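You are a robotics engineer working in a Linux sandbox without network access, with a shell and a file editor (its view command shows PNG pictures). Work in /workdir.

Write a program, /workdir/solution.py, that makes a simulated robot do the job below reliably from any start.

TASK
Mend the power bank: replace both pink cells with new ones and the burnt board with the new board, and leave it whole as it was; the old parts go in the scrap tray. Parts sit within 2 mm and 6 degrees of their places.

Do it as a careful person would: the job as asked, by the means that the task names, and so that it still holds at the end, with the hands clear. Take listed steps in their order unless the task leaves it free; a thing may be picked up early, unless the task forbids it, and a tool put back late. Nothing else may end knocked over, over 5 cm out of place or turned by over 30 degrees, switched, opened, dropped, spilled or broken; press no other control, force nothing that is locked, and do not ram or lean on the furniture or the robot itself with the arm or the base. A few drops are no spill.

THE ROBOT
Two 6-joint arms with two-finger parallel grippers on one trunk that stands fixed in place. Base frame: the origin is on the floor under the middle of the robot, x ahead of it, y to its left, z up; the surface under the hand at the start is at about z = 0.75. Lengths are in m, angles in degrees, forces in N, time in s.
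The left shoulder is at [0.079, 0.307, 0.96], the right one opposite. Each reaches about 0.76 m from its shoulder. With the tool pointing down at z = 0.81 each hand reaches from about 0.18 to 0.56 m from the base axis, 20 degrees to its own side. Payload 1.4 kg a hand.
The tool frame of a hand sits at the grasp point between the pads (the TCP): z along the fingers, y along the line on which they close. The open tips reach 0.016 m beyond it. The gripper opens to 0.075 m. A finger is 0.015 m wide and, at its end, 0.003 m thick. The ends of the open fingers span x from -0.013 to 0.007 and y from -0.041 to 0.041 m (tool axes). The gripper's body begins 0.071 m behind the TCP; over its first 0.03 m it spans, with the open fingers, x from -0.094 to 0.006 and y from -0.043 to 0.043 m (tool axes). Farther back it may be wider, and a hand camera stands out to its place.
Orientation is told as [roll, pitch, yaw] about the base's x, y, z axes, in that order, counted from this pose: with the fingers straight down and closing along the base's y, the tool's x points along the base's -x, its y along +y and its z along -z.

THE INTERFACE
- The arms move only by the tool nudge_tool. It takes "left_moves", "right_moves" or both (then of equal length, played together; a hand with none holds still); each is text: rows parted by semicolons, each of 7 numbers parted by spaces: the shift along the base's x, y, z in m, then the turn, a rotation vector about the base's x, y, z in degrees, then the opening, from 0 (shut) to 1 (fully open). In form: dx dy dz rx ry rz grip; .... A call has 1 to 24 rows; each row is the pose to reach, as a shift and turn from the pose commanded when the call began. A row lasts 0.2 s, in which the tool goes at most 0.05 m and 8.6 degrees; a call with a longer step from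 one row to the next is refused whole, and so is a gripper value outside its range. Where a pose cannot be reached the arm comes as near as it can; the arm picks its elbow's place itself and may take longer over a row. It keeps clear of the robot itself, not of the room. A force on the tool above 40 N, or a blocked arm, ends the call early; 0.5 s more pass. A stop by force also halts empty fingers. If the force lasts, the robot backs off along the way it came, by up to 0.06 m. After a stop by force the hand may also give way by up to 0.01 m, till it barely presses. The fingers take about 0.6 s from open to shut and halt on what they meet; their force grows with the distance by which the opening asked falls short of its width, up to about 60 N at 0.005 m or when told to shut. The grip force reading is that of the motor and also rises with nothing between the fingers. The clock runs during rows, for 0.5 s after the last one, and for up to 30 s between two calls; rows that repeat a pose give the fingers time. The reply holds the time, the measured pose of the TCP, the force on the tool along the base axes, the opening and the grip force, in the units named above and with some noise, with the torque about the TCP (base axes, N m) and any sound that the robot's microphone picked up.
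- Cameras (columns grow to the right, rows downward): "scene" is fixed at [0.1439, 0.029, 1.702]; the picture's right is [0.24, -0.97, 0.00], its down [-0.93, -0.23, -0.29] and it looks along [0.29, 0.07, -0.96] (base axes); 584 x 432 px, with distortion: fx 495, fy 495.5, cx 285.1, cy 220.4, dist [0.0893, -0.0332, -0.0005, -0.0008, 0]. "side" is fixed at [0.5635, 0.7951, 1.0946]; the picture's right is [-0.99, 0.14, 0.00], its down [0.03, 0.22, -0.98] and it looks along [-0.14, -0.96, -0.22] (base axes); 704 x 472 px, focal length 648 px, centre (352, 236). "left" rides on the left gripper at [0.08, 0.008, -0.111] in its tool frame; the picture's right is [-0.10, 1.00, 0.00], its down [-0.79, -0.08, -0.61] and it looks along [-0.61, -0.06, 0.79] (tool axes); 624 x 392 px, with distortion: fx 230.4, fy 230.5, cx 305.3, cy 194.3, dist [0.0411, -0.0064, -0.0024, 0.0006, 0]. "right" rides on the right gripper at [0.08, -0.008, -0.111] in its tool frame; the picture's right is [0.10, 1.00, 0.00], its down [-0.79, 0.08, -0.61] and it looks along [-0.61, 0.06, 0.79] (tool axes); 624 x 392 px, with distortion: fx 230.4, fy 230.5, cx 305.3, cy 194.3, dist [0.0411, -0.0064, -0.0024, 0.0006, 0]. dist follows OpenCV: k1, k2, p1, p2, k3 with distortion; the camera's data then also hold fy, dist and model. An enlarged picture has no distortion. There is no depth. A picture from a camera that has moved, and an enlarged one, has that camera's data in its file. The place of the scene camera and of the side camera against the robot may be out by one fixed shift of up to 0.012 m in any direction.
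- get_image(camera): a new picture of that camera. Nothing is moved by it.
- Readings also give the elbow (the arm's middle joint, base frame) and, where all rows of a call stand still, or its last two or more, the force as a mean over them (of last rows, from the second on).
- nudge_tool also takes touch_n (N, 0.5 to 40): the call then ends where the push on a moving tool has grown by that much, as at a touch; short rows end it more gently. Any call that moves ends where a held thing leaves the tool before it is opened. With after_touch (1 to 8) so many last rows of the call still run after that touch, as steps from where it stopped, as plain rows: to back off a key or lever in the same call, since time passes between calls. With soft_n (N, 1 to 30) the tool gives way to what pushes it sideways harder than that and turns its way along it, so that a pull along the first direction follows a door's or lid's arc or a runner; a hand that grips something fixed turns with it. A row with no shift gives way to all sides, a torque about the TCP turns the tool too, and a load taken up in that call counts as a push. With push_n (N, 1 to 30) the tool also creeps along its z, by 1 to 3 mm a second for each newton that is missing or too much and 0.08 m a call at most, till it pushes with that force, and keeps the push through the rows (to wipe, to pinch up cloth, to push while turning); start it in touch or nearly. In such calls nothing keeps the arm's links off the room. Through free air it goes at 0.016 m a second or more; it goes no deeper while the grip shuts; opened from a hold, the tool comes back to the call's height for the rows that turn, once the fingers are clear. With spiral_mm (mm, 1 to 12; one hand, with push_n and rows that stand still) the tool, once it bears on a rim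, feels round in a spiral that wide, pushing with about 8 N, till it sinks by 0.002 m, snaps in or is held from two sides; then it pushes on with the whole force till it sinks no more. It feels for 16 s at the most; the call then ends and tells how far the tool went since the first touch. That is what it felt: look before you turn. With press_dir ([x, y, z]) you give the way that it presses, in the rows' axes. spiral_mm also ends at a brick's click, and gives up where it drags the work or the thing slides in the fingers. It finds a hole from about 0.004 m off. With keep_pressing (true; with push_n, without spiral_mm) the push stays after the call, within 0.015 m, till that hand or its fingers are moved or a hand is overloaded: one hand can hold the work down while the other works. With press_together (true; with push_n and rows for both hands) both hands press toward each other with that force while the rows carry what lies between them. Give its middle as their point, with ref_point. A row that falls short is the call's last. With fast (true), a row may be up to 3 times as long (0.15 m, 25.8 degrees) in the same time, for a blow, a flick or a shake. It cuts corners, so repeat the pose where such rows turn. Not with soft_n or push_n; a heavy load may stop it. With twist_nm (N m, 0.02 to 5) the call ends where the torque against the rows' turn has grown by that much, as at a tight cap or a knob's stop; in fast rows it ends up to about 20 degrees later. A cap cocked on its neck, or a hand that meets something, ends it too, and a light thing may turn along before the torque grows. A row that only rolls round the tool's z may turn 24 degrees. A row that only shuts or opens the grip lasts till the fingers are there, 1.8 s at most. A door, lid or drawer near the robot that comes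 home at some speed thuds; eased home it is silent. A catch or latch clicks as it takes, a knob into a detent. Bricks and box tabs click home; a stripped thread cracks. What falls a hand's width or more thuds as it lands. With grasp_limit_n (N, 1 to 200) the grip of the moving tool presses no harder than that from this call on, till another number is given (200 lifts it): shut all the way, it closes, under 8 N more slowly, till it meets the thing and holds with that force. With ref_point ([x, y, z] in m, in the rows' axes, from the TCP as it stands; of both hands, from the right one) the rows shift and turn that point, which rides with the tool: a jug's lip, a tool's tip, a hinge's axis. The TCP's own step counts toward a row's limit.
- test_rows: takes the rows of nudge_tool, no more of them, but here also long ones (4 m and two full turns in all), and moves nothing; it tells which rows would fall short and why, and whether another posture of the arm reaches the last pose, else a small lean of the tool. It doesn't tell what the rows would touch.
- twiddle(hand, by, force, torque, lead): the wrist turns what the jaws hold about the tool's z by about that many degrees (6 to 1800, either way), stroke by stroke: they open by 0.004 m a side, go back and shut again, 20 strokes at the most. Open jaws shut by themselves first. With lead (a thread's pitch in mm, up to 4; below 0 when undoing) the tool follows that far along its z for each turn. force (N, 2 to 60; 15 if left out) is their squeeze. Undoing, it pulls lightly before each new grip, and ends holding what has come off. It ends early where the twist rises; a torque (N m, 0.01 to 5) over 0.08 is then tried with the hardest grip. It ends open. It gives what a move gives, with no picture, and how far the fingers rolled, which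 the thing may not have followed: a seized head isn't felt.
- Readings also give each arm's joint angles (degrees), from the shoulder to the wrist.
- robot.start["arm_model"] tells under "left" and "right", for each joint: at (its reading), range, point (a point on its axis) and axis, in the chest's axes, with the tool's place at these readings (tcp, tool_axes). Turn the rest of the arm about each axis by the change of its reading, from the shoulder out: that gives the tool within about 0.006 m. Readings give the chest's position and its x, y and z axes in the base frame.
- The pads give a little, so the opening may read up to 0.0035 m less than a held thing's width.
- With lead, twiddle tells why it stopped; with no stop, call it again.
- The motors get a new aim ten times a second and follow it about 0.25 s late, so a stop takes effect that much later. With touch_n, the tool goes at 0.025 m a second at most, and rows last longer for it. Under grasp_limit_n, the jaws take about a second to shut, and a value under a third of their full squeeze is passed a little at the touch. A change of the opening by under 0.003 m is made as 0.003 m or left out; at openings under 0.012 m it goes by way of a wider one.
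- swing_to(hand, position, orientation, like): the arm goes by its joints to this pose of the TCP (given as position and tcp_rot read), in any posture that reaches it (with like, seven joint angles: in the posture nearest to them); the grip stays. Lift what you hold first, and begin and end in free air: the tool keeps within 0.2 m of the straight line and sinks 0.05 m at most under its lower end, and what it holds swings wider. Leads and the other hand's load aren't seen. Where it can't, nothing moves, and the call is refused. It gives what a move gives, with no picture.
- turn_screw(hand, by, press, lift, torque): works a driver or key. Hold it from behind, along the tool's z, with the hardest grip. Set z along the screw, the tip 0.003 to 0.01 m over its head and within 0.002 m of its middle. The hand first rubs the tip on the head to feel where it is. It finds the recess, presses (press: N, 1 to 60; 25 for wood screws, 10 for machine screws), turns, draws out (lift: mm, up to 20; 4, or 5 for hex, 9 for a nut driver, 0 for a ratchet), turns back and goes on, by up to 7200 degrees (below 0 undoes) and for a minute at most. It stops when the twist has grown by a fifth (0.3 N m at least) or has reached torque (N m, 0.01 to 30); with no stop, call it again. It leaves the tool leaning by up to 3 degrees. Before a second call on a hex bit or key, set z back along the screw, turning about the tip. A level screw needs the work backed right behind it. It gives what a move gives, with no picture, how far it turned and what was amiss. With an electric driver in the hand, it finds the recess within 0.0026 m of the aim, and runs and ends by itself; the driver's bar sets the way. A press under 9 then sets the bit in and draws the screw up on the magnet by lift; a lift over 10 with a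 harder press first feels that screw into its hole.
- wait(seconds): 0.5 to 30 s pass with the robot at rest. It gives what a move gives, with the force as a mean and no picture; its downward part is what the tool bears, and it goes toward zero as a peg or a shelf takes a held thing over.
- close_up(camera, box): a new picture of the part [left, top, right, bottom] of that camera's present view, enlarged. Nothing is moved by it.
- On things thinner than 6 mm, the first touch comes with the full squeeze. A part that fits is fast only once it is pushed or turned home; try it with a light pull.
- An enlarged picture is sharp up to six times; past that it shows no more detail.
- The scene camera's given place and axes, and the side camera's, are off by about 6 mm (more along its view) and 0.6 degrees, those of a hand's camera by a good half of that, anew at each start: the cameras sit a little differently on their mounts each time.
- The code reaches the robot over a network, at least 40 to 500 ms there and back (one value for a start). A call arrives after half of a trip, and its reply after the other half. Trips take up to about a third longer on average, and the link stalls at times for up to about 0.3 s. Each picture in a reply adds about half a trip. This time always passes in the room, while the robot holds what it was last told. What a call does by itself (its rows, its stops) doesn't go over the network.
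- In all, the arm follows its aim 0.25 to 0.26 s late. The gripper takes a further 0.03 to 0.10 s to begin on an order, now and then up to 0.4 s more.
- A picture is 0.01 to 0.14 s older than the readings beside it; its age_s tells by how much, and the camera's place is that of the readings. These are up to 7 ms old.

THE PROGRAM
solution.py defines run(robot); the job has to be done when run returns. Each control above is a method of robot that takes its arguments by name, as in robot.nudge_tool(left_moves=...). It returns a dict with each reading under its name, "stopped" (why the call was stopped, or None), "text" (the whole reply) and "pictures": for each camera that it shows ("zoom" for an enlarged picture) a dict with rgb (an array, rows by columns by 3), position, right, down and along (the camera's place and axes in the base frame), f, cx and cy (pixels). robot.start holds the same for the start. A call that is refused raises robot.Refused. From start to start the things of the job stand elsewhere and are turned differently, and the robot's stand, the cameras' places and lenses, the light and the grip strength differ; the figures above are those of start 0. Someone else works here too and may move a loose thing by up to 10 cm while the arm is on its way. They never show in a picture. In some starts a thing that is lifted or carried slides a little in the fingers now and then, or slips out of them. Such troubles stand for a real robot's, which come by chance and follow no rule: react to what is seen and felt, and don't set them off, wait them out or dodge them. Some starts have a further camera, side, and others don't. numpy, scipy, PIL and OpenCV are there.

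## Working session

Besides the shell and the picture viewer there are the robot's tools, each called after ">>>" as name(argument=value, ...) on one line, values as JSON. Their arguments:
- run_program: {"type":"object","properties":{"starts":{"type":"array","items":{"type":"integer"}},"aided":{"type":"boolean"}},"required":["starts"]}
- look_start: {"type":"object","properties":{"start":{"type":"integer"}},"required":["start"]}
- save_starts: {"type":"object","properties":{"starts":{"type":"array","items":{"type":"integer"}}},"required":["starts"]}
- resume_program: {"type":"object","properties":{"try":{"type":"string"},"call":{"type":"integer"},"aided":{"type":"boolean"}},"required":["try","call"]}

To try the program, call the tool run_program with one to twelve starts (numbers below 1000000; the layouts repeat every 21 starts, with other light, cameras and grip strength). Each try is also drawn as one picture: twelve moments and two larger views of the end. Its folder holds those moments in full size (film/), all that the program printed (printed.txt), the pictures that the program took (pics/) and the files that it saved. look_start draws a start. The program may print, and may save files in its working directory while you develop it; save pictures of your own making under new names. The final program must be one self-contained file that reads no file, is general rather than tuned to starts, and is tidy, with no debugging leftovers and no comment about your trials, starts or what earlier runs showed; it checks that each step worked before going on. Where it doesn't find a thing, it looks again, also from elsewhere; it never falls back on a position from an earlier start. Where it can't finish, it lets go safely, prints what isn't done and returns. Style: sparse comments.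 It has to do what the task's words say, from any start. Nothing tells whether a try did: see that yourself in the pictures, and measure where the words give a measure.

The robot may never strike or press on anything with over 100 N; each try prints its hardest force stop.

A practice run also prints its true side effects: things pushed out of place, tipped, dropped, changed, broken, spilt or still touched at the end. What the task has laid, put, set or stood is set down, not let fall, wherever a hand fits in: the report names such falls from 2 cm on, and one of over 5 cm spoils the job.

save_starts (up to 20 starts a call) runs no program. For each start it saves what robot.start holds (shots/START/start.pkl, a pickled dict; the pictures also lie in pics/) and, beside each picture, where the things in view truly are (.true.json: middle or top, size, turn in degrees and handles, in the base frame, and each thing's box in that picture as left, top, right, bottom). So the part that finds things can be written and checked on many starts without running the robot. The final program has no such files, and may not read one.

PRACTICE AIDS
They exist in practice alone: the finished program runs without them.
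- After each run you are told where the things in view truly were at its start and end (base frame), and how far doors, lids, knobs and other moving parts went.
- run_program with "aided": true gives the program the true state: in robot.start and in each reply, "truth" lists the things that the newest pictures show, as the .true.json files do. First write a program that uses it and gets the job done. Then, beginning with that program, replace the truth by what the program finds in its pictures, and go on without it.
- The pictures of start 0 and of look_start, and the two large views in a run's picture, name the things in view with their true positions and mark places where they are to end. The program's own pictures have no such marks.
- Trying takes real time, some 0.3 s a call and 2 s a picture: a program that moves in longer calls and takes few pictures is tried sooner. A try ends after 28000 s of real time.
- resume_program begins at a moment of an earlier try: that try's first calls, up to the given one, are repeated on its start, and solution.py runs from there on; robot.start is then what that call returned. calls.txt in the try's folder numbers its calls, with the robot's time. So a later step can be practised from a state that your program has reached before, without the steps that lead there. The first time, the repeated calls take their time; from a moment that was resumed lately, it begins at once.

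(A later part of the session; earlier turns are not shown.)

```bash
cd /workdir; cat src/b_arm.py
```

```text
# ---------------------------------------------------------------- the arms

DOWN = np.diag([-1.0, 1.0, -1.0, 1.0])
WRIST = np.array([-0.044, 0.0, -0.1663])
UPPER, FORE, NECK, BEND = 0.264, 0.2522, 0.074, 13.77
LIMITS = np.array([[-148, 173], [-88, 118], [2, 175], [-88, 88], [2, 178], [-118, 118]], float)
STIFFNESS = np.array([80, 80, 80, 10, 10, 10.0]) * DEG
FRICTION = np.array([0.14, 0.30, 0.15, 0.13, 0.22, 0.2])
OPEN, TIP = 75.0, 16.0


def root(hand):
    return np.array([0.06, 0.3 * SIDE[hand], 0.96])


def ik(hand, T):
    """Joint angles for a tool pose, and how much reach is to spare."""
    side = SIDE[hand]
    x, y, z = T[:3, 3] + T[:3, :3] @ WRIST - root(hand)
    heading = math.atan2(y, x) / DEG
    M = (turn(2, -heading) @ T @ DOWN)
    pitch, lean, roll = math.atan2(M[0, 2], M[2, 2]), -math.asin(np.clip(M[1, 2], -1, 1)), math.atan2(M[1, 0], M[1, 1])
    r, z = math.hypot(x, y) - 0.02 + NECK * math.sin(pitch), z + NECK * math.cos(pitch)
    d = math.hypot(r, z)
    e = math.acos(max(-1.0, min(1.0, (d * d - UPPER ** 2 - FORE ** 2) / (2 * UPPER * FORE))))
    shoulder = 90 - (math.atan2(z, r) + math.atan2(FORE * math.sin(e), UPPER + FORE * math.cos(e))) / DEG
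    elbow = BEND + e / DEG
    return np.array([-side * heading, shoulder, elbow, 180 + pitch / DEG - shoulder - elbow,
                     90 + side * lean / DEG, side * roll / DEG]), UPPER + FORE - d


def links(hand, q):
    """Tool pose, the joints' places and the joints' axes."""
    side = SIDE[hand]
    A = turn(2, -side * q[0])
    pitch = q[1] + q[2] + q[3]
    places = [root(hand)]
    for length, rise in ((0.02, 0), (UPPER, 90 - q[1]), (FORE, 90 + BEND - q[1] - q[2]), (NECK, 90 - pitch)):
        places.append(places[-1] + length * (A[:3, 0] * math.cos(rise * DEG) + UP * math.sin(rise * DEG)))
    B = A @ turn(1, pitch - 180)
    T = B @ turn(0, side * (q[4] - 90)) @ turn(2, side * q[5]) @ DOWN
    T[:3, 3] = places[-1] - T[:3, :3] @ WRIST
    axes = [-side * UP, A[:3, 1], A[:3, 1], A[:3, 1], side * B[:3, 0], -side * T[:3, 2]]
    return T, np.array(places + places[-1:]), np.array(axes)


def fk(hand, q):
    return links(hand, q)[0]


def jacobian(hand, q):
    T, places, axes = links(hand, q)
    return np.vstack([np.cross(axes, T[:3, 3] - places).T, axes.T])


def reachable(hand, T, margin=5.0):
    q, spare = ik(hand, T)
    return spare > 0.0015 * margin and bool(np.all((q > LIMITS[:, 0] + margin) & (q < LIMITS[:, 1] - margin)))


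def between(A, B, t):
    return nudged(A, t * gap(B, A))


class Estimate:
    """One Kalman filter for the arms' errors, the cameras' mounts and the places of things."""

    def __init__(self):
        self.P = np.zeros((0, 0))
        self.value, self.slot = {}, {}

    def set(self, key, value, sigma):
        if key not in self.slot:
            self.slot[key] = slice(len(self.P), len(self.P) + 6)
            self.P = np.pad(self.P, (0, 6))
        self.value[key] = value
        self.fade(key, np.zeros(6), sigma)

    def fade(self, key, keep, sigma):
        s = self.slot[key]
        self.P[s] *= keep[:, None]
        self.P[:, s] *= keep
        self.P[s, s] += np.diag(np.square(sigma))

    def matrix(self, parts):
        H = np.zeros((6, len(self.P)))
        for key, block in parts.items():
            H[:, self.slot[key]] = block
        return H

    def doubt(self, parts):
        H = self.matrix(parts)
        return H @ self.P @ H.T

    def update(self, parts, miss, noise):
        H = self.matrix(parts)
        K = self.P @ H.T @ np.linalg.inv(H @ self.P @ H.T + noise)
        step = K @ miss
        keep = np.eye(len(self.P)) - K @ H
        self.P = keep @ self.P @ keep.T + K @ noise @ K.T
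        for key, s in self.slot.items():
            v = self.value[key]
            self.value[key] = nudged(v, step[s]) if v.ndim == 2 else v + step[s]


def sigmas(shift, height, tilt, yaw):
    return np.array([shift * MM, shift * MM, height * MM, tilt * DEG, tilt * DEG, yaw * DEG])


def lever(r):
    """Takes a small motion to the same motion about a point r further on."""
    A = np.eye(6)
    A[:3, 3:] = np.cross(r, np.eye(3))
    return A


class Link:
    """The robot and its latest readings."""

    def __init__(self, robot):
        self.robot = robot
        self.now = dict(robot.start)
        self.heard = ""

    def call(self, name, **arguments):
        reply = getattr(self.robot, name)(**arguments)
        self.now.update(reply)
        self.heard += "".join(line for line in reply.get("text", "").splitlines() if line.startswith("heard"))
        return reply


class Arm:
    PLAY = np.array([0.14, 0.08, 0.08, 0.12, 0.12, 0.12])
    PLAY_SPAN = np.array([0.3, 4, 4, 4, 2, 2])

    def __init__(self, link, estimate, hand):
        self.link, self.estimate, self.hand = link, estimate, hand
        self.opening, self.aim, self.load = OPEN, self.joints, None
        estimate.set((hand, "zero"), np.zeros(6), [1.2, 1.2, 1.2, 2.5, 1.5, 2.0])
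        estimate.set((hand, "play"), np.zeros(6), self.PLAY)
        estimate.set((hand, "mount"), np.eye(4), sigmas(4, 4, 0.4, 0.4))

    @property
    def reading(self):
        now = self.link.now
        R = Rotation.from_euler("xyz", now[self.hand + "_tcp_rot"], degrees=True).as_matrix()
        return pose(now[self.hand + "_position"], R) @ DOWN

    @property
    def joints(self):
        return ik(self.hand, self.reading)[0]

    @property
    def error(self):
        return self.estimate.value[self.hand, "zero"] + self.estimate.value[self.hand, "play"]

    @property
    def q(self):
        return self.joints + self.error

    @property
    def T(self):
        return fk(self.hand, self.q)

    @property
    def mount(self):
        return self.estimate.value[self.hand, "mount"]

    @property
    def width(self):
        return self.link.now[self.hand + "_gripper_width"] / MM

    @property
    def force(self):
        """The force that the soft joints put on what the tool touches."""
        J = jacobian(self.hand, self.joints)[:3]
        torque = (self.aim - self.joints) * STIFFNESS
        w = 1 / (FRICTION * STIFFNESS)
        return np.linalg.lstsq((J * w).T, torque * w, rcond=None)[0]

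    def rest(self):
        self.link.call("wait", seconds=0.5)

    def settle(self):
        """Make the commanded pose known again by aiming at the pose that is read."""
        now = self.link.now
        aim = self.joints
        try:
            self.link.call("swing_to", hand=self.hand, position=list(now[self.hand + "_position"]),
                           orientation=list(now[self.hand + "_tcp_rot"]), like=list(now[self.hand + "_joint angles"]))
        except self.link.robot.Refused:
            pass
        self.aim = aim

    def play(self, aims):
        """Run through joint aims, one row each; False if the arm was stopped."""
        before = self.joints
        done = True
        for i in range(0, len(aims), 18):
            start = fk(self.hand, self.aim)
            rows = [np.r_[gap(fk(self.hand, q), start) / np.repeat([1, DEG], 3), self.opening / OPEN]
                    for q in aims[i:i + 18]]
            text = "; ".join(" ".join("%.6f" % v for v in row) for row in rows)
            reply = self.link.call("nudge_tool", **{self.hand + "_moves": text})
            self.aim = aims[i:i + 18][-1]
            if reply["stopped"] or "out of reach" in reply["text"]:
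                self.settle()
                done = False
                break
        keep = np.exp(-np.abs(self.joints - before) / self.PLAY_SPAN)
        self.estimate.value[self.hand, "play"] *= keep
        self.estimate.fade((self.hand, "play"), keep, self.PLAY * np.sqrt(1 - keep ** 2))
        return done

    def ramp(self, corners, step=0.03, least=3):
        """Move the aim through joint-space corners, easing in and out."""
        knots = [self.aim]
        for corner in corners:
            knots += list(np.linspace(knots[-1], corner, 9)[1:])
        poses = [fk(self.hand, q) for q in knots]
        moves = np.array([gap(b, a) for a, b in zip(poses, poses[1:])])
        turns = np.maximum(np.linalg.norm(moves[:, 3:], axis=1) / DEG, np.abs(np.diff(knots, axis=0)).max(1))
        rows = np.maximum(np.linalg.norm(moves[:, :3], axis=1) / step, turns / min(6.5, step / 0.0035))
        way = np.r_[0, np.cumsum(rows + 1e-9)]
        count = max(least, math.ceil(way[-1]) + 2)
        speed = np.minimum(np.minimum(np.arange(1, count + 1), np.arange(count, 0, -1)), 3)
        stops = np.cumsum(speed) / speed.sum() * way[-1]
        return self.play(list(np.array([np.interp(stops, way, column) for column in np.array(knots).T]).T))

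    def lead(self, change):
        """How far the aim has to lie ahead for the joints to make this change against their friction."""
        lag, way = self.aim - self.joints, np.sign(change)
        ahead = way * np.clip(way * lag, 0.6 * FRICTION, FRICTION + 0.6)
        return np.where(np.abs(change) > 0.05, ahead, np.clip(lag, -FRICTION - 0.3, FRICTION + 0.3))

    def move(self, T, step=0.012):
        """Take the tool along a straight line to T."""
        start = self.T
        if not reachable(self.hand, T, 0.5):
            raise Trouble("a pose is out of reach")
        count = 1 + int(norm(gap(T, start)[:3]) / 0.01)
        path = [ik(self.hand, between(start, T, (i + 1) / count))[0] - self.error for i in range(count)]
        lead = self.lead(path[-1] - self.joints)
        return self.ramp([q + lead for q in path], step)

    def reach(self, T, within=1.0, tries=4):
        """Move to T and correct till the readings say the tool is there."""
        for _ in range(tries):
            if not self.move(T):
                return False
            if norm(gap(T, self.T)[:3]) < within * MM:
                break
        return True

    def press(self, force, step=0.012):
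        """Lean on what the tool touches with this force."""
        J = jacobian(self.hand, self.joints)[:3]
        return self.ramp([self.joints + J.T @ force / STIFFNESS], step)

    def relax(self):
        return self.ramp([self.joints], 0.02)

    def grip(self, opening):
        self.opening = min(OPEN, max(0.0, opening))
        self.play([self.aim] * 3)
```

```bash
cd /workdir; cat src/c_vision.py
```

```text
# ---------------------------------------------------------------- fitting shapes to pictures

class View:
    """A picture and the pose of its camera (x right, y down, z along)."""

    def __init__(self, picture, T=None):
        self.rgb = np.asarray(picture["rgb"]).astype(np.float32)
        self.given = camera_pose(picture)
        self.T = self.given if T is None else T
        self.f = np.array([picture["f"], picture.get("fy", picture["f"])], float)
        self.c = np.array([picture["cx"], picture["cy"]], float) - PIXEL_CENTRE
        self.dist = picture.get("dist")
        self.size = np.array(self.rgb.shape[1::-1])
        self.smooth = {}

    @property
    def eye(self):
        return self.T[:3, 3]

    def project(self, P):
        Q = (np.asarray(P, float) - self.eye) @ self.T[:3, :3]
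        u = Q[..., :2] / np.maximum(Q[..., 2:], 1e-3)
        if self.dist is not None:
            k1, k2, p1, p2 = self.dist[:4]
            x, y = u[..., 0], u[..., 1]
            r = x * x + y * y
            s = 1 + k1 * np.minimum(r, 3) + k2 * np.minimum(r, 3) ** 2
            u = np.stack([x * s + 2 * p1 * x * y + p2 * (r + 2 * x * x),
                          y * s + p1 * (r + 2 * y * y) + 2 * p2 * x * y], -1)
        return u * self.f + self.c

    def inside(self, u, margin=0):
        return np.all((u >= margin) & (u <= self.size - 1 - margin), axis=-1)

    def sample(self, u, blur=0.0):
        if blur not in self.smooth:
            self.smooth[blur] = cv2.GaussianBlur(self.rgb, (0, 0), blur) if blur else self.rgb
        grid = np.clip(u, -1, 4000).reshape(len(u), -1, 2).astype(np.float32)
        out = cv2.remap(self.smooth[blur], grid, None, cv2.INTER_LINEAR, borderMode=cv2.BORDER_REPLICATE)
        return out.reshape(u.shape[:-1] + (3,))


def camera_pose(picture):
    u, _, vt = np.linalg.svd(np.c_[picture["right"], picture["down"], picture["along"]])
    return pose(picture["position"], u @ vt)


PIXEL_CENTRE = 0.0
WIDE, CLOSE = (3.5, 2.2, 1.4, 0.8, 0.6), (1.4, 0.9, 0.6)
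LIGHT, DARK = (1 / 3,) * 3, (-1 / 3,) * 3


def edge(a, b, out, colour, step=2.0, weight=1.0):
    """Rows of point, tangent, outward side, colour contrast and weight along a line given in mm."""
    a, b = np.array(a, float), np.array(b, float)
    length = norm(b - a)
    n = max(1, int(length / step))
    t = (np.arange(n)[:, None] + 0.5) / n
    t = 0.5 + (t - 0.5) * max(0.0, 1 - 1.0 / length)
    return np.c_[(a + t * (b - a)) * MM, np.tile(np.r_[unit(b - a), unit(out), colour, weight], (n, 1))]


class Facets:
    """The outline of a convex solid. A shaded one also shows creases, and no edge of a face seen edge-on."""

    def __init__(self, solid, colour, step=2.0, weight=1.0, shaded=False, skip=()):
        self.shaded, self.middle = shaded, solid.corners.mean(0)
        on = np.abs(solid.corners @ solid.planes[:, :3].T + solid.planes[:, 3]) < 0.01 * MM
        names = ["xXyYzZ"[2 * np.abs(n).argmax() + (n.sum() > 0)] if np.abs(n).max() > 0.99 else ""
                 for n in solid.planes[:, :3]]
        self.edges = []
        for pair in itertools.combinations(range(len(names)), 2):
            ends = solid.corners[on[:, pair].all(1)] / MM
            if len(ends) < 2 or any(set(word) <= {names[i] for i in pair} for word in skip):
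                continue
            planes, along = solid.planes[list(pair)], unit(ends[-1] - ends[0])
            depths = [np.linalg.norm(np.cross(solid.corners[on[:, i]] - ends[0] * MM, along), axis=1).max() for i in pair]
            line = ends[0], ends[-1], planes[:, :3].sum(0)
            self.edges.append((planes, np.array(depths), edge(*line, colour, step, weight),
                               edge(*line, LIGHT, step, -0.5 * weight)))

    def rows(self, eye, focal):
        scale = focal / np.square(eye - self.middle).sum()
        lines = []
        for planes, depths, outline, crease in self.edges:
            widths = (planes[:, :3] @ eye + planes[:, 3]) * depths * scale
            if self.shaded and any(1 < w < 4 for w in widths):
                continue
            if (widths[0] > 0) != (widths[1] > 0):
                lines.append(outline)
            elif self.shaded and widths.min() > 1:
                lines.append(crease)
        return lines


class Drum:
    """The outline of a cylinder along x; bands are (from, to, colour) in mm, rings (x, side, colour)."""

    def __init__(self, radius, bands, rings, centre=(0, 0)):
        self.radius, self.bands, self.rings, self.centre = radius, bands, rings, np.array([0.0, *centre])
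        self.ends = {-1: bands[0][0], 1: bands[-1][1]}

    def rows(self, eye, focal):
        e, r = eye / MM - self.centre, self.radius
        towards, half = math.atan2(e[2], e[1]), math.acos(min(1.0, r / math.hypot(e[1], e[2])))
        lines = []
        for a in (towards - half, towards + half):
            out = np.array([0, math.cos(a), math.sin(a)])
            for start, end, colour in self.bands:
                lines.append(edge(self.centre + r * out + (start, 0, 0), self.centre + r * out + (end, 0, 0),
                                  out, colour))
        for x, side, colour in self.rings:
            facing = x == self.ends[side] and side * (e[0] - x) > 0
            a = towards + (math.pi + np.linspace(-1, 1, 16) * (math.pi - half) * 0.9 if facing
                           else np.linspace(-1, 1, 14) * half * 0.85)
            out = np.c_[0 * a, np.cos(a), np.sin(a)]
            lines.append(np.c_[(self.centre + r * out + (x, 0, 0)) * MM, np.cross((1, 0, 0), out),
                               out * facing + (side, 0, 0), np.tile(np.r_[colour, 1.5], (len(a), 1))])
        return lines


class Marks:
    """Lines that lie where they are from whatever side they are seen."""

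    def __init__(self, *lines):
        self.lines = list(lines)

    def rows(self, eye, focal):
        return self.lines


def patch(points, colour, step=2.0, weight=1.0):
    """The border of a flat convex mark, from its corners in mm."""
    P = np.array(points, float)
    lines = []
    for a, b in zip(P, np.roll(P, -1, 0)):
        out, along = a - P.mean(0), unit(b - a)
        lines.append(edge(a, b, out - (out @ along) * along, colour, step, weight))
    return Marks(*lines)


def oblong(x, y, z):
    return [(x[0], y[0], z), (x[1], y[0], z), (x[1], y[1], z), (x[0], y[1], z)]


class Placed:
    """A shape as a part of a larger one."""

    def __init__(self, shape, T):
        self.shape, self.T = shape, T

    def rows(self, eye, focal):
        rows = self.shape.rows(apply(inv(self.T), eye), focal).copy()
        rows[:, :9] = (rows[:, :9].reshape(-1, 3, 3) @ self.T[:3, :3].T).reshape(-1, 9)
        rows[:, :3] += self.T[:3, 3]
        return [rows]


class Shape:
    def __init__(self, parts, solids):
        self.parts, self.solids = parts, solids
        self.corners = np.vstack([solid.corners for solid in solids])

    def rows(self, eye, focal):
        return np.vstack([np.zeros((0, 13))] + [r for part in self.parts for r in part.rows(eye, focal)])

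    def outline(self, view, T, hidden_by=()):
        eye = apply(inv(T), view.eye)
        rows = self.rows(eye, view.f[0])
        keep = np.ones(len(rows), bool)
        for solid in self.solids:
            keep &= ~solid.hides(eye, rows[:, :3] + 0.3 * MM * rows[:, 6:9], 0.8 * MM)
        P = apply(T, rows[:, :3])
        for solid in hidden_by:
            keep &= ~solid.hides(view.eye, P)
        return rows[keep & view.inside(view.project(P), 4)]

    def at(self, T, grow=0.0):
        return [solid.at(T, grow) for solid in self.solids]

    def joined(self, others):
        """This shape with others, given as (shape, pose), fixed to it."""
        return Shape(self.parts + [Placed(*other) for other in others],
                     self.solids + [solid for shape, T in others for solid in shape.at(T)])


def edge_normals(view, T, rows):
    P = apply(T, rows[:, :3])
    u = view.project(P)
    along = unit(view.project(P + 1e-4 * rows[:, 3:6] @ T[:3, :3].T) - u)
    n = np.c_[-along[:, 1], along[:, 0]]
    out = view.project(P + 1e-4 * rows[:, 6:9] @ T[:3, :3].T) - u
    return u, along, n * np.where((n * out).sum(1) < 0, -1, 1)[:, None]


def pixel_motion(view, T, rows):
    """How each point moves in the picture for a small shift and turn of the shape."""
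    P = apply(T, rows[:, :3])
    u = view.project(P)
    D = np.stack([(view.project(P + 1e-5 * e) - u) / 1e-5 for e in np.eye(3)], -1)
    return np.concatenate([D, np.cross((P - T[:3, 3])[:, None], D)], -1)


def contrast(inner, outer, rows):
    """Relative step in the wanted colour from outside to inside; weight below 0 takes either sign."""
    shape = (len(rows),) + (1,) * (inner.ndim - 2)
    step = ((inner - outer) * rows[:, 9:12].reshape(shape + (3,))).sum(-1)
    step = np.where(rows[:, 12].reshape(shape) < 0, np.abs(step), step)
    return step, step / ((inner + outer).mean(-1) / 2 + 25)


def search(view, shape, T, hidden_by, reach, swing, count):
    """The few level shifts and turns of the shape at which its outline matches best."""
    rows = shape.outline(view, T, hidden_by)
    if len(rows) < 8:
        return [T]
    rows = rows[np.linspace(0, len(rows) - 1, min(len(rows), 170)).astype(int)]
    centre = apply(T, rows[:, :3]).mean(0)
    u, _, n = edge_normals(view, T, rows)
    J = pixel_motion(view, T, rows)
    pivot = lever(T[:3, 3] - centre)
    scale = view.f[0] / norm(centre - view.eye)
    step = max(1.2 / scale, 0.45 * MM, reach / 10)
    arm = max(np.linalg.norm(apply(T, rows[:, :3]) - centre, axis=1).max(), 0.01)
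    shifts = np.arange(-round(reach / step), round(reach / step) + 1) * step
    half = min(9, round(swing * DEG * arm / step / 1.3))
    turns = np.linspace(-swing, swing, 2 * half + 1) * DEG if half else np.zeros(1)
    grid = np.array([(x, y, 0, 0, 0, a) for x in shifts for y in shifts for a in turns]) @ pivot.T
    at = u[:, None] + (J @ grid.T).transpose(0, 2, 1)
    width = round(max(1.2, 0.7 * step * scale), 1)
    _, c = contrast(view.sample(at - width * n[:, None], width * 0.7),
                    view.sample(at + width * n[:, None], width * 0.7), rows)
    score = (np.abs(rows[:, 12]) @ (c / (np.abs(c) + 0.25))).reshape(len(shifts), len(shifts), -1)
    peaks = np.flatnonzero(score == ndimage.maximum_filter(score, 3))
    return [nudged(T, grid[i]) for i in peaks[np.argsort(-score.ravel()[peaks])[:count]]]


def find_edges(view, T, rows, reach):
    """For each outline point: its normal, the pixel where the edge is, and how clear it is."""
    u, along, n = edge_normals(view, T, rows)
    s = np.arange(-reach - 2, reach + 2.1, 0.5)
    t = np.linspace(-2, 2, 5)
    at = u[:, None, None] + s[None, :, None, None] * n[:, None, None] + t[None, None, :, None] * along[:, None, None]
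    profile = view.sample(at, 0.7).mean(2)
    step, c = contrast(profile[:, :-4], profile[:, 4:], rows)
    s = s[2:-2]
    peak = np.zeros_like(step, bool)
    peak[:, 1:-1] = (step[:, 1:-1] >= step[:, :-2]) & (step[:, 1:-1] > step[:, 2:]) & (step[:, 1:-1] > 0)
    merit = np.where(peak, np.sqrt(np.abs(c)) * np.exp(-0.5 * (s / reach) ** 2), 0)
    k = np.clip(merit.argmax(1), 1, len(s) - 2)
    i = np.arange(len(rows))
    a, b, d = step[i, k - 1], step[i, k], step[i, k + 1]
    offset = s[k] + 0.5 * np.clip((a - d) / np.minimum(2 * (a - 2 * b + d), -1e-6), -0.5, 0.5)
    clear = np.where(merit[i, k] > 0, np.clip((c[i, k] - 0.025) / 0.12, 0, 1), 0)
    return n, u + offset[:, None] * n, clear


class Fit:
    def __init__(self, T, info=None, share=0.0, count=0, merit=-1.0):
        self.T, self.share, self.count, self.merit = T, share, count, merit
        self.info = np.zeros((6, 6)) if info is None else info


def spread(shift, height, tilt, yaw):
    """Information matrix of a pose known within these mm and degrees."""
    return np.diag(sigmas(shift, height, tilt, yaw) ** -2)


def refine(view, shape, T, anchor, prior, hidden_by, rounds):
    """Draw the outline onto the nearest edges, looking for them within so many mm in each round."""
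    scale = view.f[0] * MM / norm(T[:3, 3] - view.eye)
    for i, reach in enumerate(rounds):
        if i < 2:
            rows = shape.outline(view, T, hidden_by)
        if len(rows) < 8:
            return Fit(T)
        width = max(2.5, round(reach * scale))
        n, found, clear = find_edges(view, T, rows, width)
        J = np.einsum("ni,nij->nj", n, pixel_motion(view, T, rows))
        weight = np.abs(rows[:, 12])
        miss = (n * (found - view.project(apply(T, rows[:, :3])))).sum(1)
        step, pull = np.zeros(6), prior @ gap(anchor, T)
        for tolerance in width * np.array([0.9, 0.6, 0.45, 0.4]):
            w = clear * weight / (0.8 + 0.1 * width) ** 2 / (1 + ((miss - J @ step) / tolerance) ** 2) ** 2
            info = (J * w[:, None]).T @ J
            step = np.linalg.solve(info + prior, J.T @ (w * miss) + pull)
        T, miss = nudged(T, step), np.abs(miss - J @ step) / max(1.3, 0.4 * scale)
    good = (miss < 1) & (clear > 0.3)
    merit = (weight * clear / (1 + miss ** 4)).sum() / (weight.sum() + 10)
    return Fit(T, info, float(weight[good].sum() / weight.sum()), int(good.sum()), float(merit))


def fit(view, shape, T, prior, hidden_by=(), reach=3 * MM, swing=3.0):
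    """The pose near T at which a shape best matches the edges in the picture."""
    def best(start, reach, swing, rounds):
        starts = search(view, shape, start, hidden_by, reach, swing, 4)
        return max((refine(view, shape, S, T, prior, hidden_by, rounds) for S in starts), key=lambda f: f.merit)

    if reach <= 4 * MM:
        return best(T, reach, swing, CLOSE)
    rough = best(T, reach, swing, WIDE)
    return max(rough, best(rough.T, 3 * MM, min(swing, 3.0), CLOSE), key=lambda f: f.merit)
```

```bash
cd /workdir; cat src/d_shapes.py; cat src/e_sight.py
```

```text
# ---------------------------------------------------------------- what the things look like (mm)

TABLE = 0.75
PINK, RED, GREEN = (0.8, -0.3, 0.0), (1.0, -0.5, -0.5), (-0.6, 1.0, -0.4)
YELLOW, BLUE, BROWN = (0.3, 0.7, -1.0), (-1.0, 0.0, 1.0), (0.9, 0.3, -0.8)


def both(make):
    return [make(1), make(-1)]


def span(a, b, side):
    return tuple(sorted((a * side, b * side)))


@functools.lru_cache(None)
def finger_shape(width):
    front = np.array([(4.1, 2.67, 16), (4.57, 7.57, -12.1), (4.96, 18.95, -40)])
    back = np.array([(-6.1, 0, 16), (-19.1, 0, 1.6), (-31.2, 0, -18)])
    lines, solids = [], []
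    for s in (1, -1):
        def put(P):
            return (np.asarray(P, float) + (0, width / 2, 0)) * (1, s, 1)
        for i in (0, 1):
            lines.append(edge(*put(front[i:i + 2]), (0, s, 0), DARK, 1.5))
            if width > 40:
                lines.append(edge(*put(back[i:i + 2]), (0, -s, 0), DARK, 1.5, 0.5))
        lines.append(edge(*put([(4.1, 0, 16), (4.1, 1.6, 16)]), (0.7, 0, 0.7), DARK, 0.4, 2))
        for ends in (((16, -6, 2.7), (-12, -34, 7.6)), ((-12, -34, 7.6), (-62, -96, 27))):
            solids.append(Solid(put([(x, y, z) for z, rear, thick in ends for x in (5, rear) for y in (0, thick)]) * MM))
    solids.append(block((-96, 12), (-50, 50), (-200, -68)))
    return Shape([Marks(*lines)], solids)


def cell_shape(colour, band):
    drum = Drum(9, [(-31.7, 23.6, colour), (23.6, 31, RED)], [(-31.7, -1, colour), (23.6, 1, band), (31, 1, RED)])
    return Shape([drum], [rod((-31.7, 31), 8.8)])


def board_shape(card):
    plate = block((-10.5, 10.5), (-22.5, 22.5), (0, 1.8))
    shells = both(lambda s: block((-10.7, 2.6), span(8.4, 21.2, s), (1.8, 7.8)))
    parts = [Facets(plate, card, 1.5)] + [Facets(solid, LIGHT, 1.5, skip=("z", "x")) for solid in shells]
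    parts += both(lambda s: patch([(-10.7, y * s, z) for y, z in ((8.9, 2.2), (20.7, 2.2), (20.7, 6.9), (8.9, 6.9))], DARK, 1.5))
    return Shape(parts, [plate, block((3, 10), (-3.5, 3.5), (1.6, 6)), block((-11, -5), (-4, 4), (1.6, 4.5))] + shells)


def case_shape():
    profile = np.array([(32.7, 2), (36.5, 2), (36.5, 17.7), (34.1, 17.7), (32.7, 15.5)])
    parts = [patch(oblong((42.6, 60.2), (-21.6, 21.6), 26.5), LIGHT, 2.0, -0.5)]
    solids = [block((-66, -64), (-29, 29), (0, 8.5)), block((-66, 38), (-29, 29), (0, 2)),
              prism([(38, 0), (66, 0), (66, 24), (63, 26.4), (41, 26.4), (38, 24)], (-28.5, 28.5))]
    for y in (16, -16):
        plus, minus = (prism(profile * (s, 1), (y - 6, y + 6)) for s in (1, -1))
        solids += [plus, minus, block((-66, 38), span(27, 29, y / 16), (0, 8.5))]
        parts += [Facets(plus, RED, 1.2, skip=("z",)), Facets(prism(profile[2:] * (-1, 1), (y - 6, y + 6)), LIGHT, 0.7),
                  patch(oblong((-22.5, -17.9), (y + 1, y + 4.6), 3.2), LIGHT, 1.0),
                  patch(oblong((20.6, 22.6), (y - 4.5, y + 4.5), 3.2), RED, 1.0)]
    return Shape(parts, solids)


def clip_shape():
    plate, stem = block((-6.7, 6.7), (-25.1, 25.1), (12.4, 13.9)), block((-6.8, 6.8), (-5.3, 5.3), (0, 12.4))
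    lips = both(lambda s: block((-6.7, 6.7), span(23.8, 25.1, s), (9.4, 12.4)))
    return Shape([Facets(plate, YELLOW, 1.5)] + [Facets(solid, YELLOW, 1.5, skip=("Z",)) for solid in [stem] + lips],
                 [plate, stem] + lips)


def lid_shape():
    body = block((-51.7, 51.7), (-28.7, 28.7), (0, 17.6))
    return Shape([Facets(body, LIGHT, shaded=True, skip=("xz", "Xz")),
                  patch([(38, -8.2, 17.6), (38, 8.2, 17.6), (48, 0, 17.6)], DARK, 1.5)], [body])


CASE, CLIP, LID = case_shape(), clip_shape(), lid_shape()
OLD_CELL, NEW_CELL = cell_shape(PINK, (0, 0.3, 0.7)), cell_shape(GREEN, (-0.7, 0.7, 0))
OLD_BOARD, NEW_BOARD = board_shape(BROWN), board_shape(BLUE)
SEATS = {"lid": pose((-0.0139, 0, 0.0087)), "clip": pose((0, 0, 0.0098)), "board": pose((-0.0504, 0, 0.0087)),
         "left cell": pose((0.0002, 0.016, 0.0129)), "right cell": pose((0.0002, -0.016, 0.0129))}


# ---------------------------------------------------------------- keeping track of things

class Thing:
    """Something on the bench: loose, seated in the case, or in a hand."""

    def __init__(self, name, shape):
        self.name, self.shape = name, shape
        self.seat = self.arm = self.before_camera = None

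    @property
    def in_hand(self):
        return self.arm.mount @ self.before_camera

    def taken(self, arm, in_hand):
        self.seat, self.arm, arm.load = None, arm, self
        self.before_camera = inv(arm.mount) @ in_hand


class Sight:
    def __init__(self, robot):
        self.link, self.estimate = Link(robot), Estimate()
        self.arms = {hand: Arm(self.link, self.estimate, hand) for hand in HANDS}
        self.case = Thing("power bank", CASE)
        self.things = []
        self.lenses = {}
        for camera in ("scene",) + HANDS:
            picture = (robot.start.get("pictures") or {}).get(camera)
            if picture is None:
                picture = self.link.call("get_image", camera=camera)["pictures"][camera]
            lens = View(picture)
            if camera in HANDS:
                lens.T = inv(self.arms[camera].reading) @ lens.T
            self.lenses[camera] = lens
        self.estimate.set("scene", self.lenses["scene"].T, sigmas(7, 10, 0.7, 0.7))

    def where(self, thing):
        if thing.arm:
            return thing.arm.T @ thing.in_hand
        if thing.seat:
            return self.estimate.value[self.case] @ SEATS[thing.seat]
        return self.estimate.value[thing]

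    def note(self, thing, T, sigma):
        """The thing now lies loose at about T."""
        if thing.arm:
            thing.arm.load = None
        thing.seat = thing.arm = None
        self.estimate.set(thing, T, sigma)
        if thing not in self.things:
            self.things.append(thing)

    def shape_of(self, thing):
        if thing is not self.case:
            return thing.shape
        seated = [t for t in self.things if t.seat]
        shown = [t for t in seated if t.seat == "lid"] or seated
        return CASE.joined([(t.shape, SEATS[t.seat]) for t in shown])

    def placed(self, camera, given):
        """The true pose of a camera, from the one that its picture gives."""
        if camera == "scene":
            return self.estimate.value["scene"] @ inv(self.lenses["scene"].T) @ given
        arm = self.arms[camera]
        return arm.T @ self.estimate.value[camera, "mount"] @ inv(arm.reading) @ given

    def lens(self, camera, tool=None):
        """The view of a camera as it stands, or with its hand at the pose tool; it holds no new picture."""
        view = copy.copy(self.lenses[camera])
        if camera == "scene":
            view.T = self.estimate.value["scene"]
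        else:
            view.T = (self.arms[camera].T if tool is None else tool) @ self.estimate.value[camera, "mount"] @ view.T
        return view

    def snap(self, camera, points=None, margin=0.01):
        """A new picture from a camera at rest, enlarged to the given points."""
        for _ in range(6):
            if points is None:
                picture = self.link.call("get_image", camera=camera)["pictures"][camera]
            else:
                picture = self.link.call("close_up", camera=camera, box=self.frame(camera, points, margin))["pictures"]["zoom"]
            if camera == "scene":
                break
            arm = self.arms[camera]
            if norm(apply(arm.reading, self.lenses[camera].eye) - picture["position"]) < 0.9 * MM:
                break
            arm.rest()
        view = View(picture, self.placed(camera, camera_pose(picture)))
        view.camera = camera
        return view

    def frame(self, camera, points, margin):
        lens = self.lens(camera)
        u = lens.project(points)
        scale = lens.f[0] / norm(np.mean(points, 0) - lens.eye)
        low, high = np.maximum(u.min(0) - margin * scale, 0), np.minimum(u.max(0) + margin * scale, lens.size)
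        half = lens.size * np.clip(((high - low) / lens.size).max(), max(1 / 6, 0.18 * MM * scale), 1) / 2
        middle = np.clip((low + high) / 2, half, lens.size - half)
        return [int(v) for v in np.r_[middle - half, middle + half]]

    def blockers(self, thing):
        solids = []
        for arm in self.arms.values():
            solids += finger_shape(round(arm.width)).at(arm.T, 1.0 * MM)
        near = self.where(thing)[:3, 3]
        for other in self.things:
            if other is not thing and not (other.seat and thing is self.case):
                T = self.where(other)
                if norm(T[:3, 3] - near) < 0.16:
                    solids += other.shape.at(T, 0.8 * MM if other.arm else 0.0)
        return solids

    def errors(self, camera, thing):
        """How the filter's unknowns move a thing against the camera."""
        p = self.where(thing)[:3, 3]
        if camera == "scene":
            return {thing: np.eye(6), "scene": -lever(p - self.estimate.value["scene"][:3, 3])}
        arm = self.arms[camera]
        T = arm.T
        A = lever(p - T[:3, 3])
        joints = -A @ jacobian(camera, arm.q) * DEG
        return {thing: np.eye(6), (camera, "zero"): joints, (camera, "play"): joints,
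                (camera, "mount"): -A @ np.kron(np.eye(2), T[:3, :3])}

    def learn(self, parts, found, T, prior, noise):
        spread_ = np.linalg.inv(found.info + spread(500, 500, 500, 500))
        miss = spread_ @ (found.info + prior) @ gap(found.T, T)
        self.estimate.update(parts, miss, spread_ + np.diag(noise ** 2))

    def measure(self, view, thing, stray=0.3, need=0.6):
        """Fit a loose thing, which may have strayed by so many mm, and tell the filter; True if it was seen."""
        key, T = thing, self.where(thing)
        self.estimate.fade(key, np.ones(6), sigmas(stray, 0, 0, stray * 0.7))
        parts = self.errors(view.camera, thing)
        doubt = self.estimate.doubt(parts)
        prior = np.linalg.inv(doubt + np.diag(sigmas(0.5, 0.5, 0.3, 0.3) ** 2))
        lateral = math.sqrt(doubt[:3, :3].trace())
        shape, hidden = self.shape_of(thing), self.blockers(thing)
        found = fit(view, shape, T, prior, hidden, reach=min(0.035, 2.5 * lateral + 2 * MM),
                    swing=min(15.0, 2.5 * math.sqrt(doubt[5, 5]) / DEG + 1.5))
        self.last_fit = (view, shape, found, hidden)
        if found.merit < need or found.count < 25:
            return False
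        far = norm(T[:3, 3] - view.eye)
        self.learn(parts, found, T, prior, sigmas(0.1 + 0.6 * far, 0.15 + 1.5 * far, 0.4, 0.1))
        view.T = self.placed(view.camera, view.given)
        return True

    def look(self, camera, thing, stray=0.3):
        T = self.where(thing)
        doubt = self.estimate.doubt(self.errors(camera, thing))
        margin = 0.006 + 2 * math.sqrt(doubt[:3, :3].trace()) + 2 * stray * MM
        return self.measure(self.snap(camera, apply(T, self.shape_of(thing).corners), margin), thing, stray)

    def measure_held(self, view, thing, sigma):
        """Fit a thing between the fingers; True if it was seen there."""
        tool = thing.arm.T
        T = tool @ thing.in_hand
        axes = np.kron(np.eye(2), tool[:3, :3])
        prior = axes @ np.diag(sigma ** -2) @ axes.T
        hidden = self.blockers(thing)
        found = fit(view, thing.shape, T, prior, hidden, reach=2.5 * sigma[0], swing=0)
        self.last_fit = (view, thing.shape, found, hidden)
        if found.share < 0.5 or found.count < 20:
            return False
        thing.taken(thing.arm, inv(tool) @ found.T)
        return True

    def see_fingers(self, arm):
        """Find how the hand's camera sits, from the outline of the fingers."""
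        key = arm.hand, "mount"
        shape = finger_shape(round(arm.width, 1))
        view = self.snap(arm.hand, apply(arm.T, [(0.004, y, z) for y in (-0.05, 0.05) for z in (0.016, -0.03)]))
        view.T = inv(arm.T) @ view.T
        doubt = self.estimate.doubt({key: np.eye(6)})
        prior = np.linalg.inv(doubt + np.diag(sigmas(0.3, 0.3, 0.1, 0.1) ** 2))
        outline = Shape(shape.parts, shape.solids[-1:])
        found = fit(view, outline, np.eye(4), prior, reach=2.5 * math.sqrt(doubt[1, 1]) + 2 * MM, swing=0)
        self.last_fit = (view, outline, found, ())
        if found.share < 0.6:
            return False
        self.learn({key: -np.eye(6)}, found, np.eye(4), prior, sigmas(0.2, 0.2, 0.3, 0.3))
        return True
```

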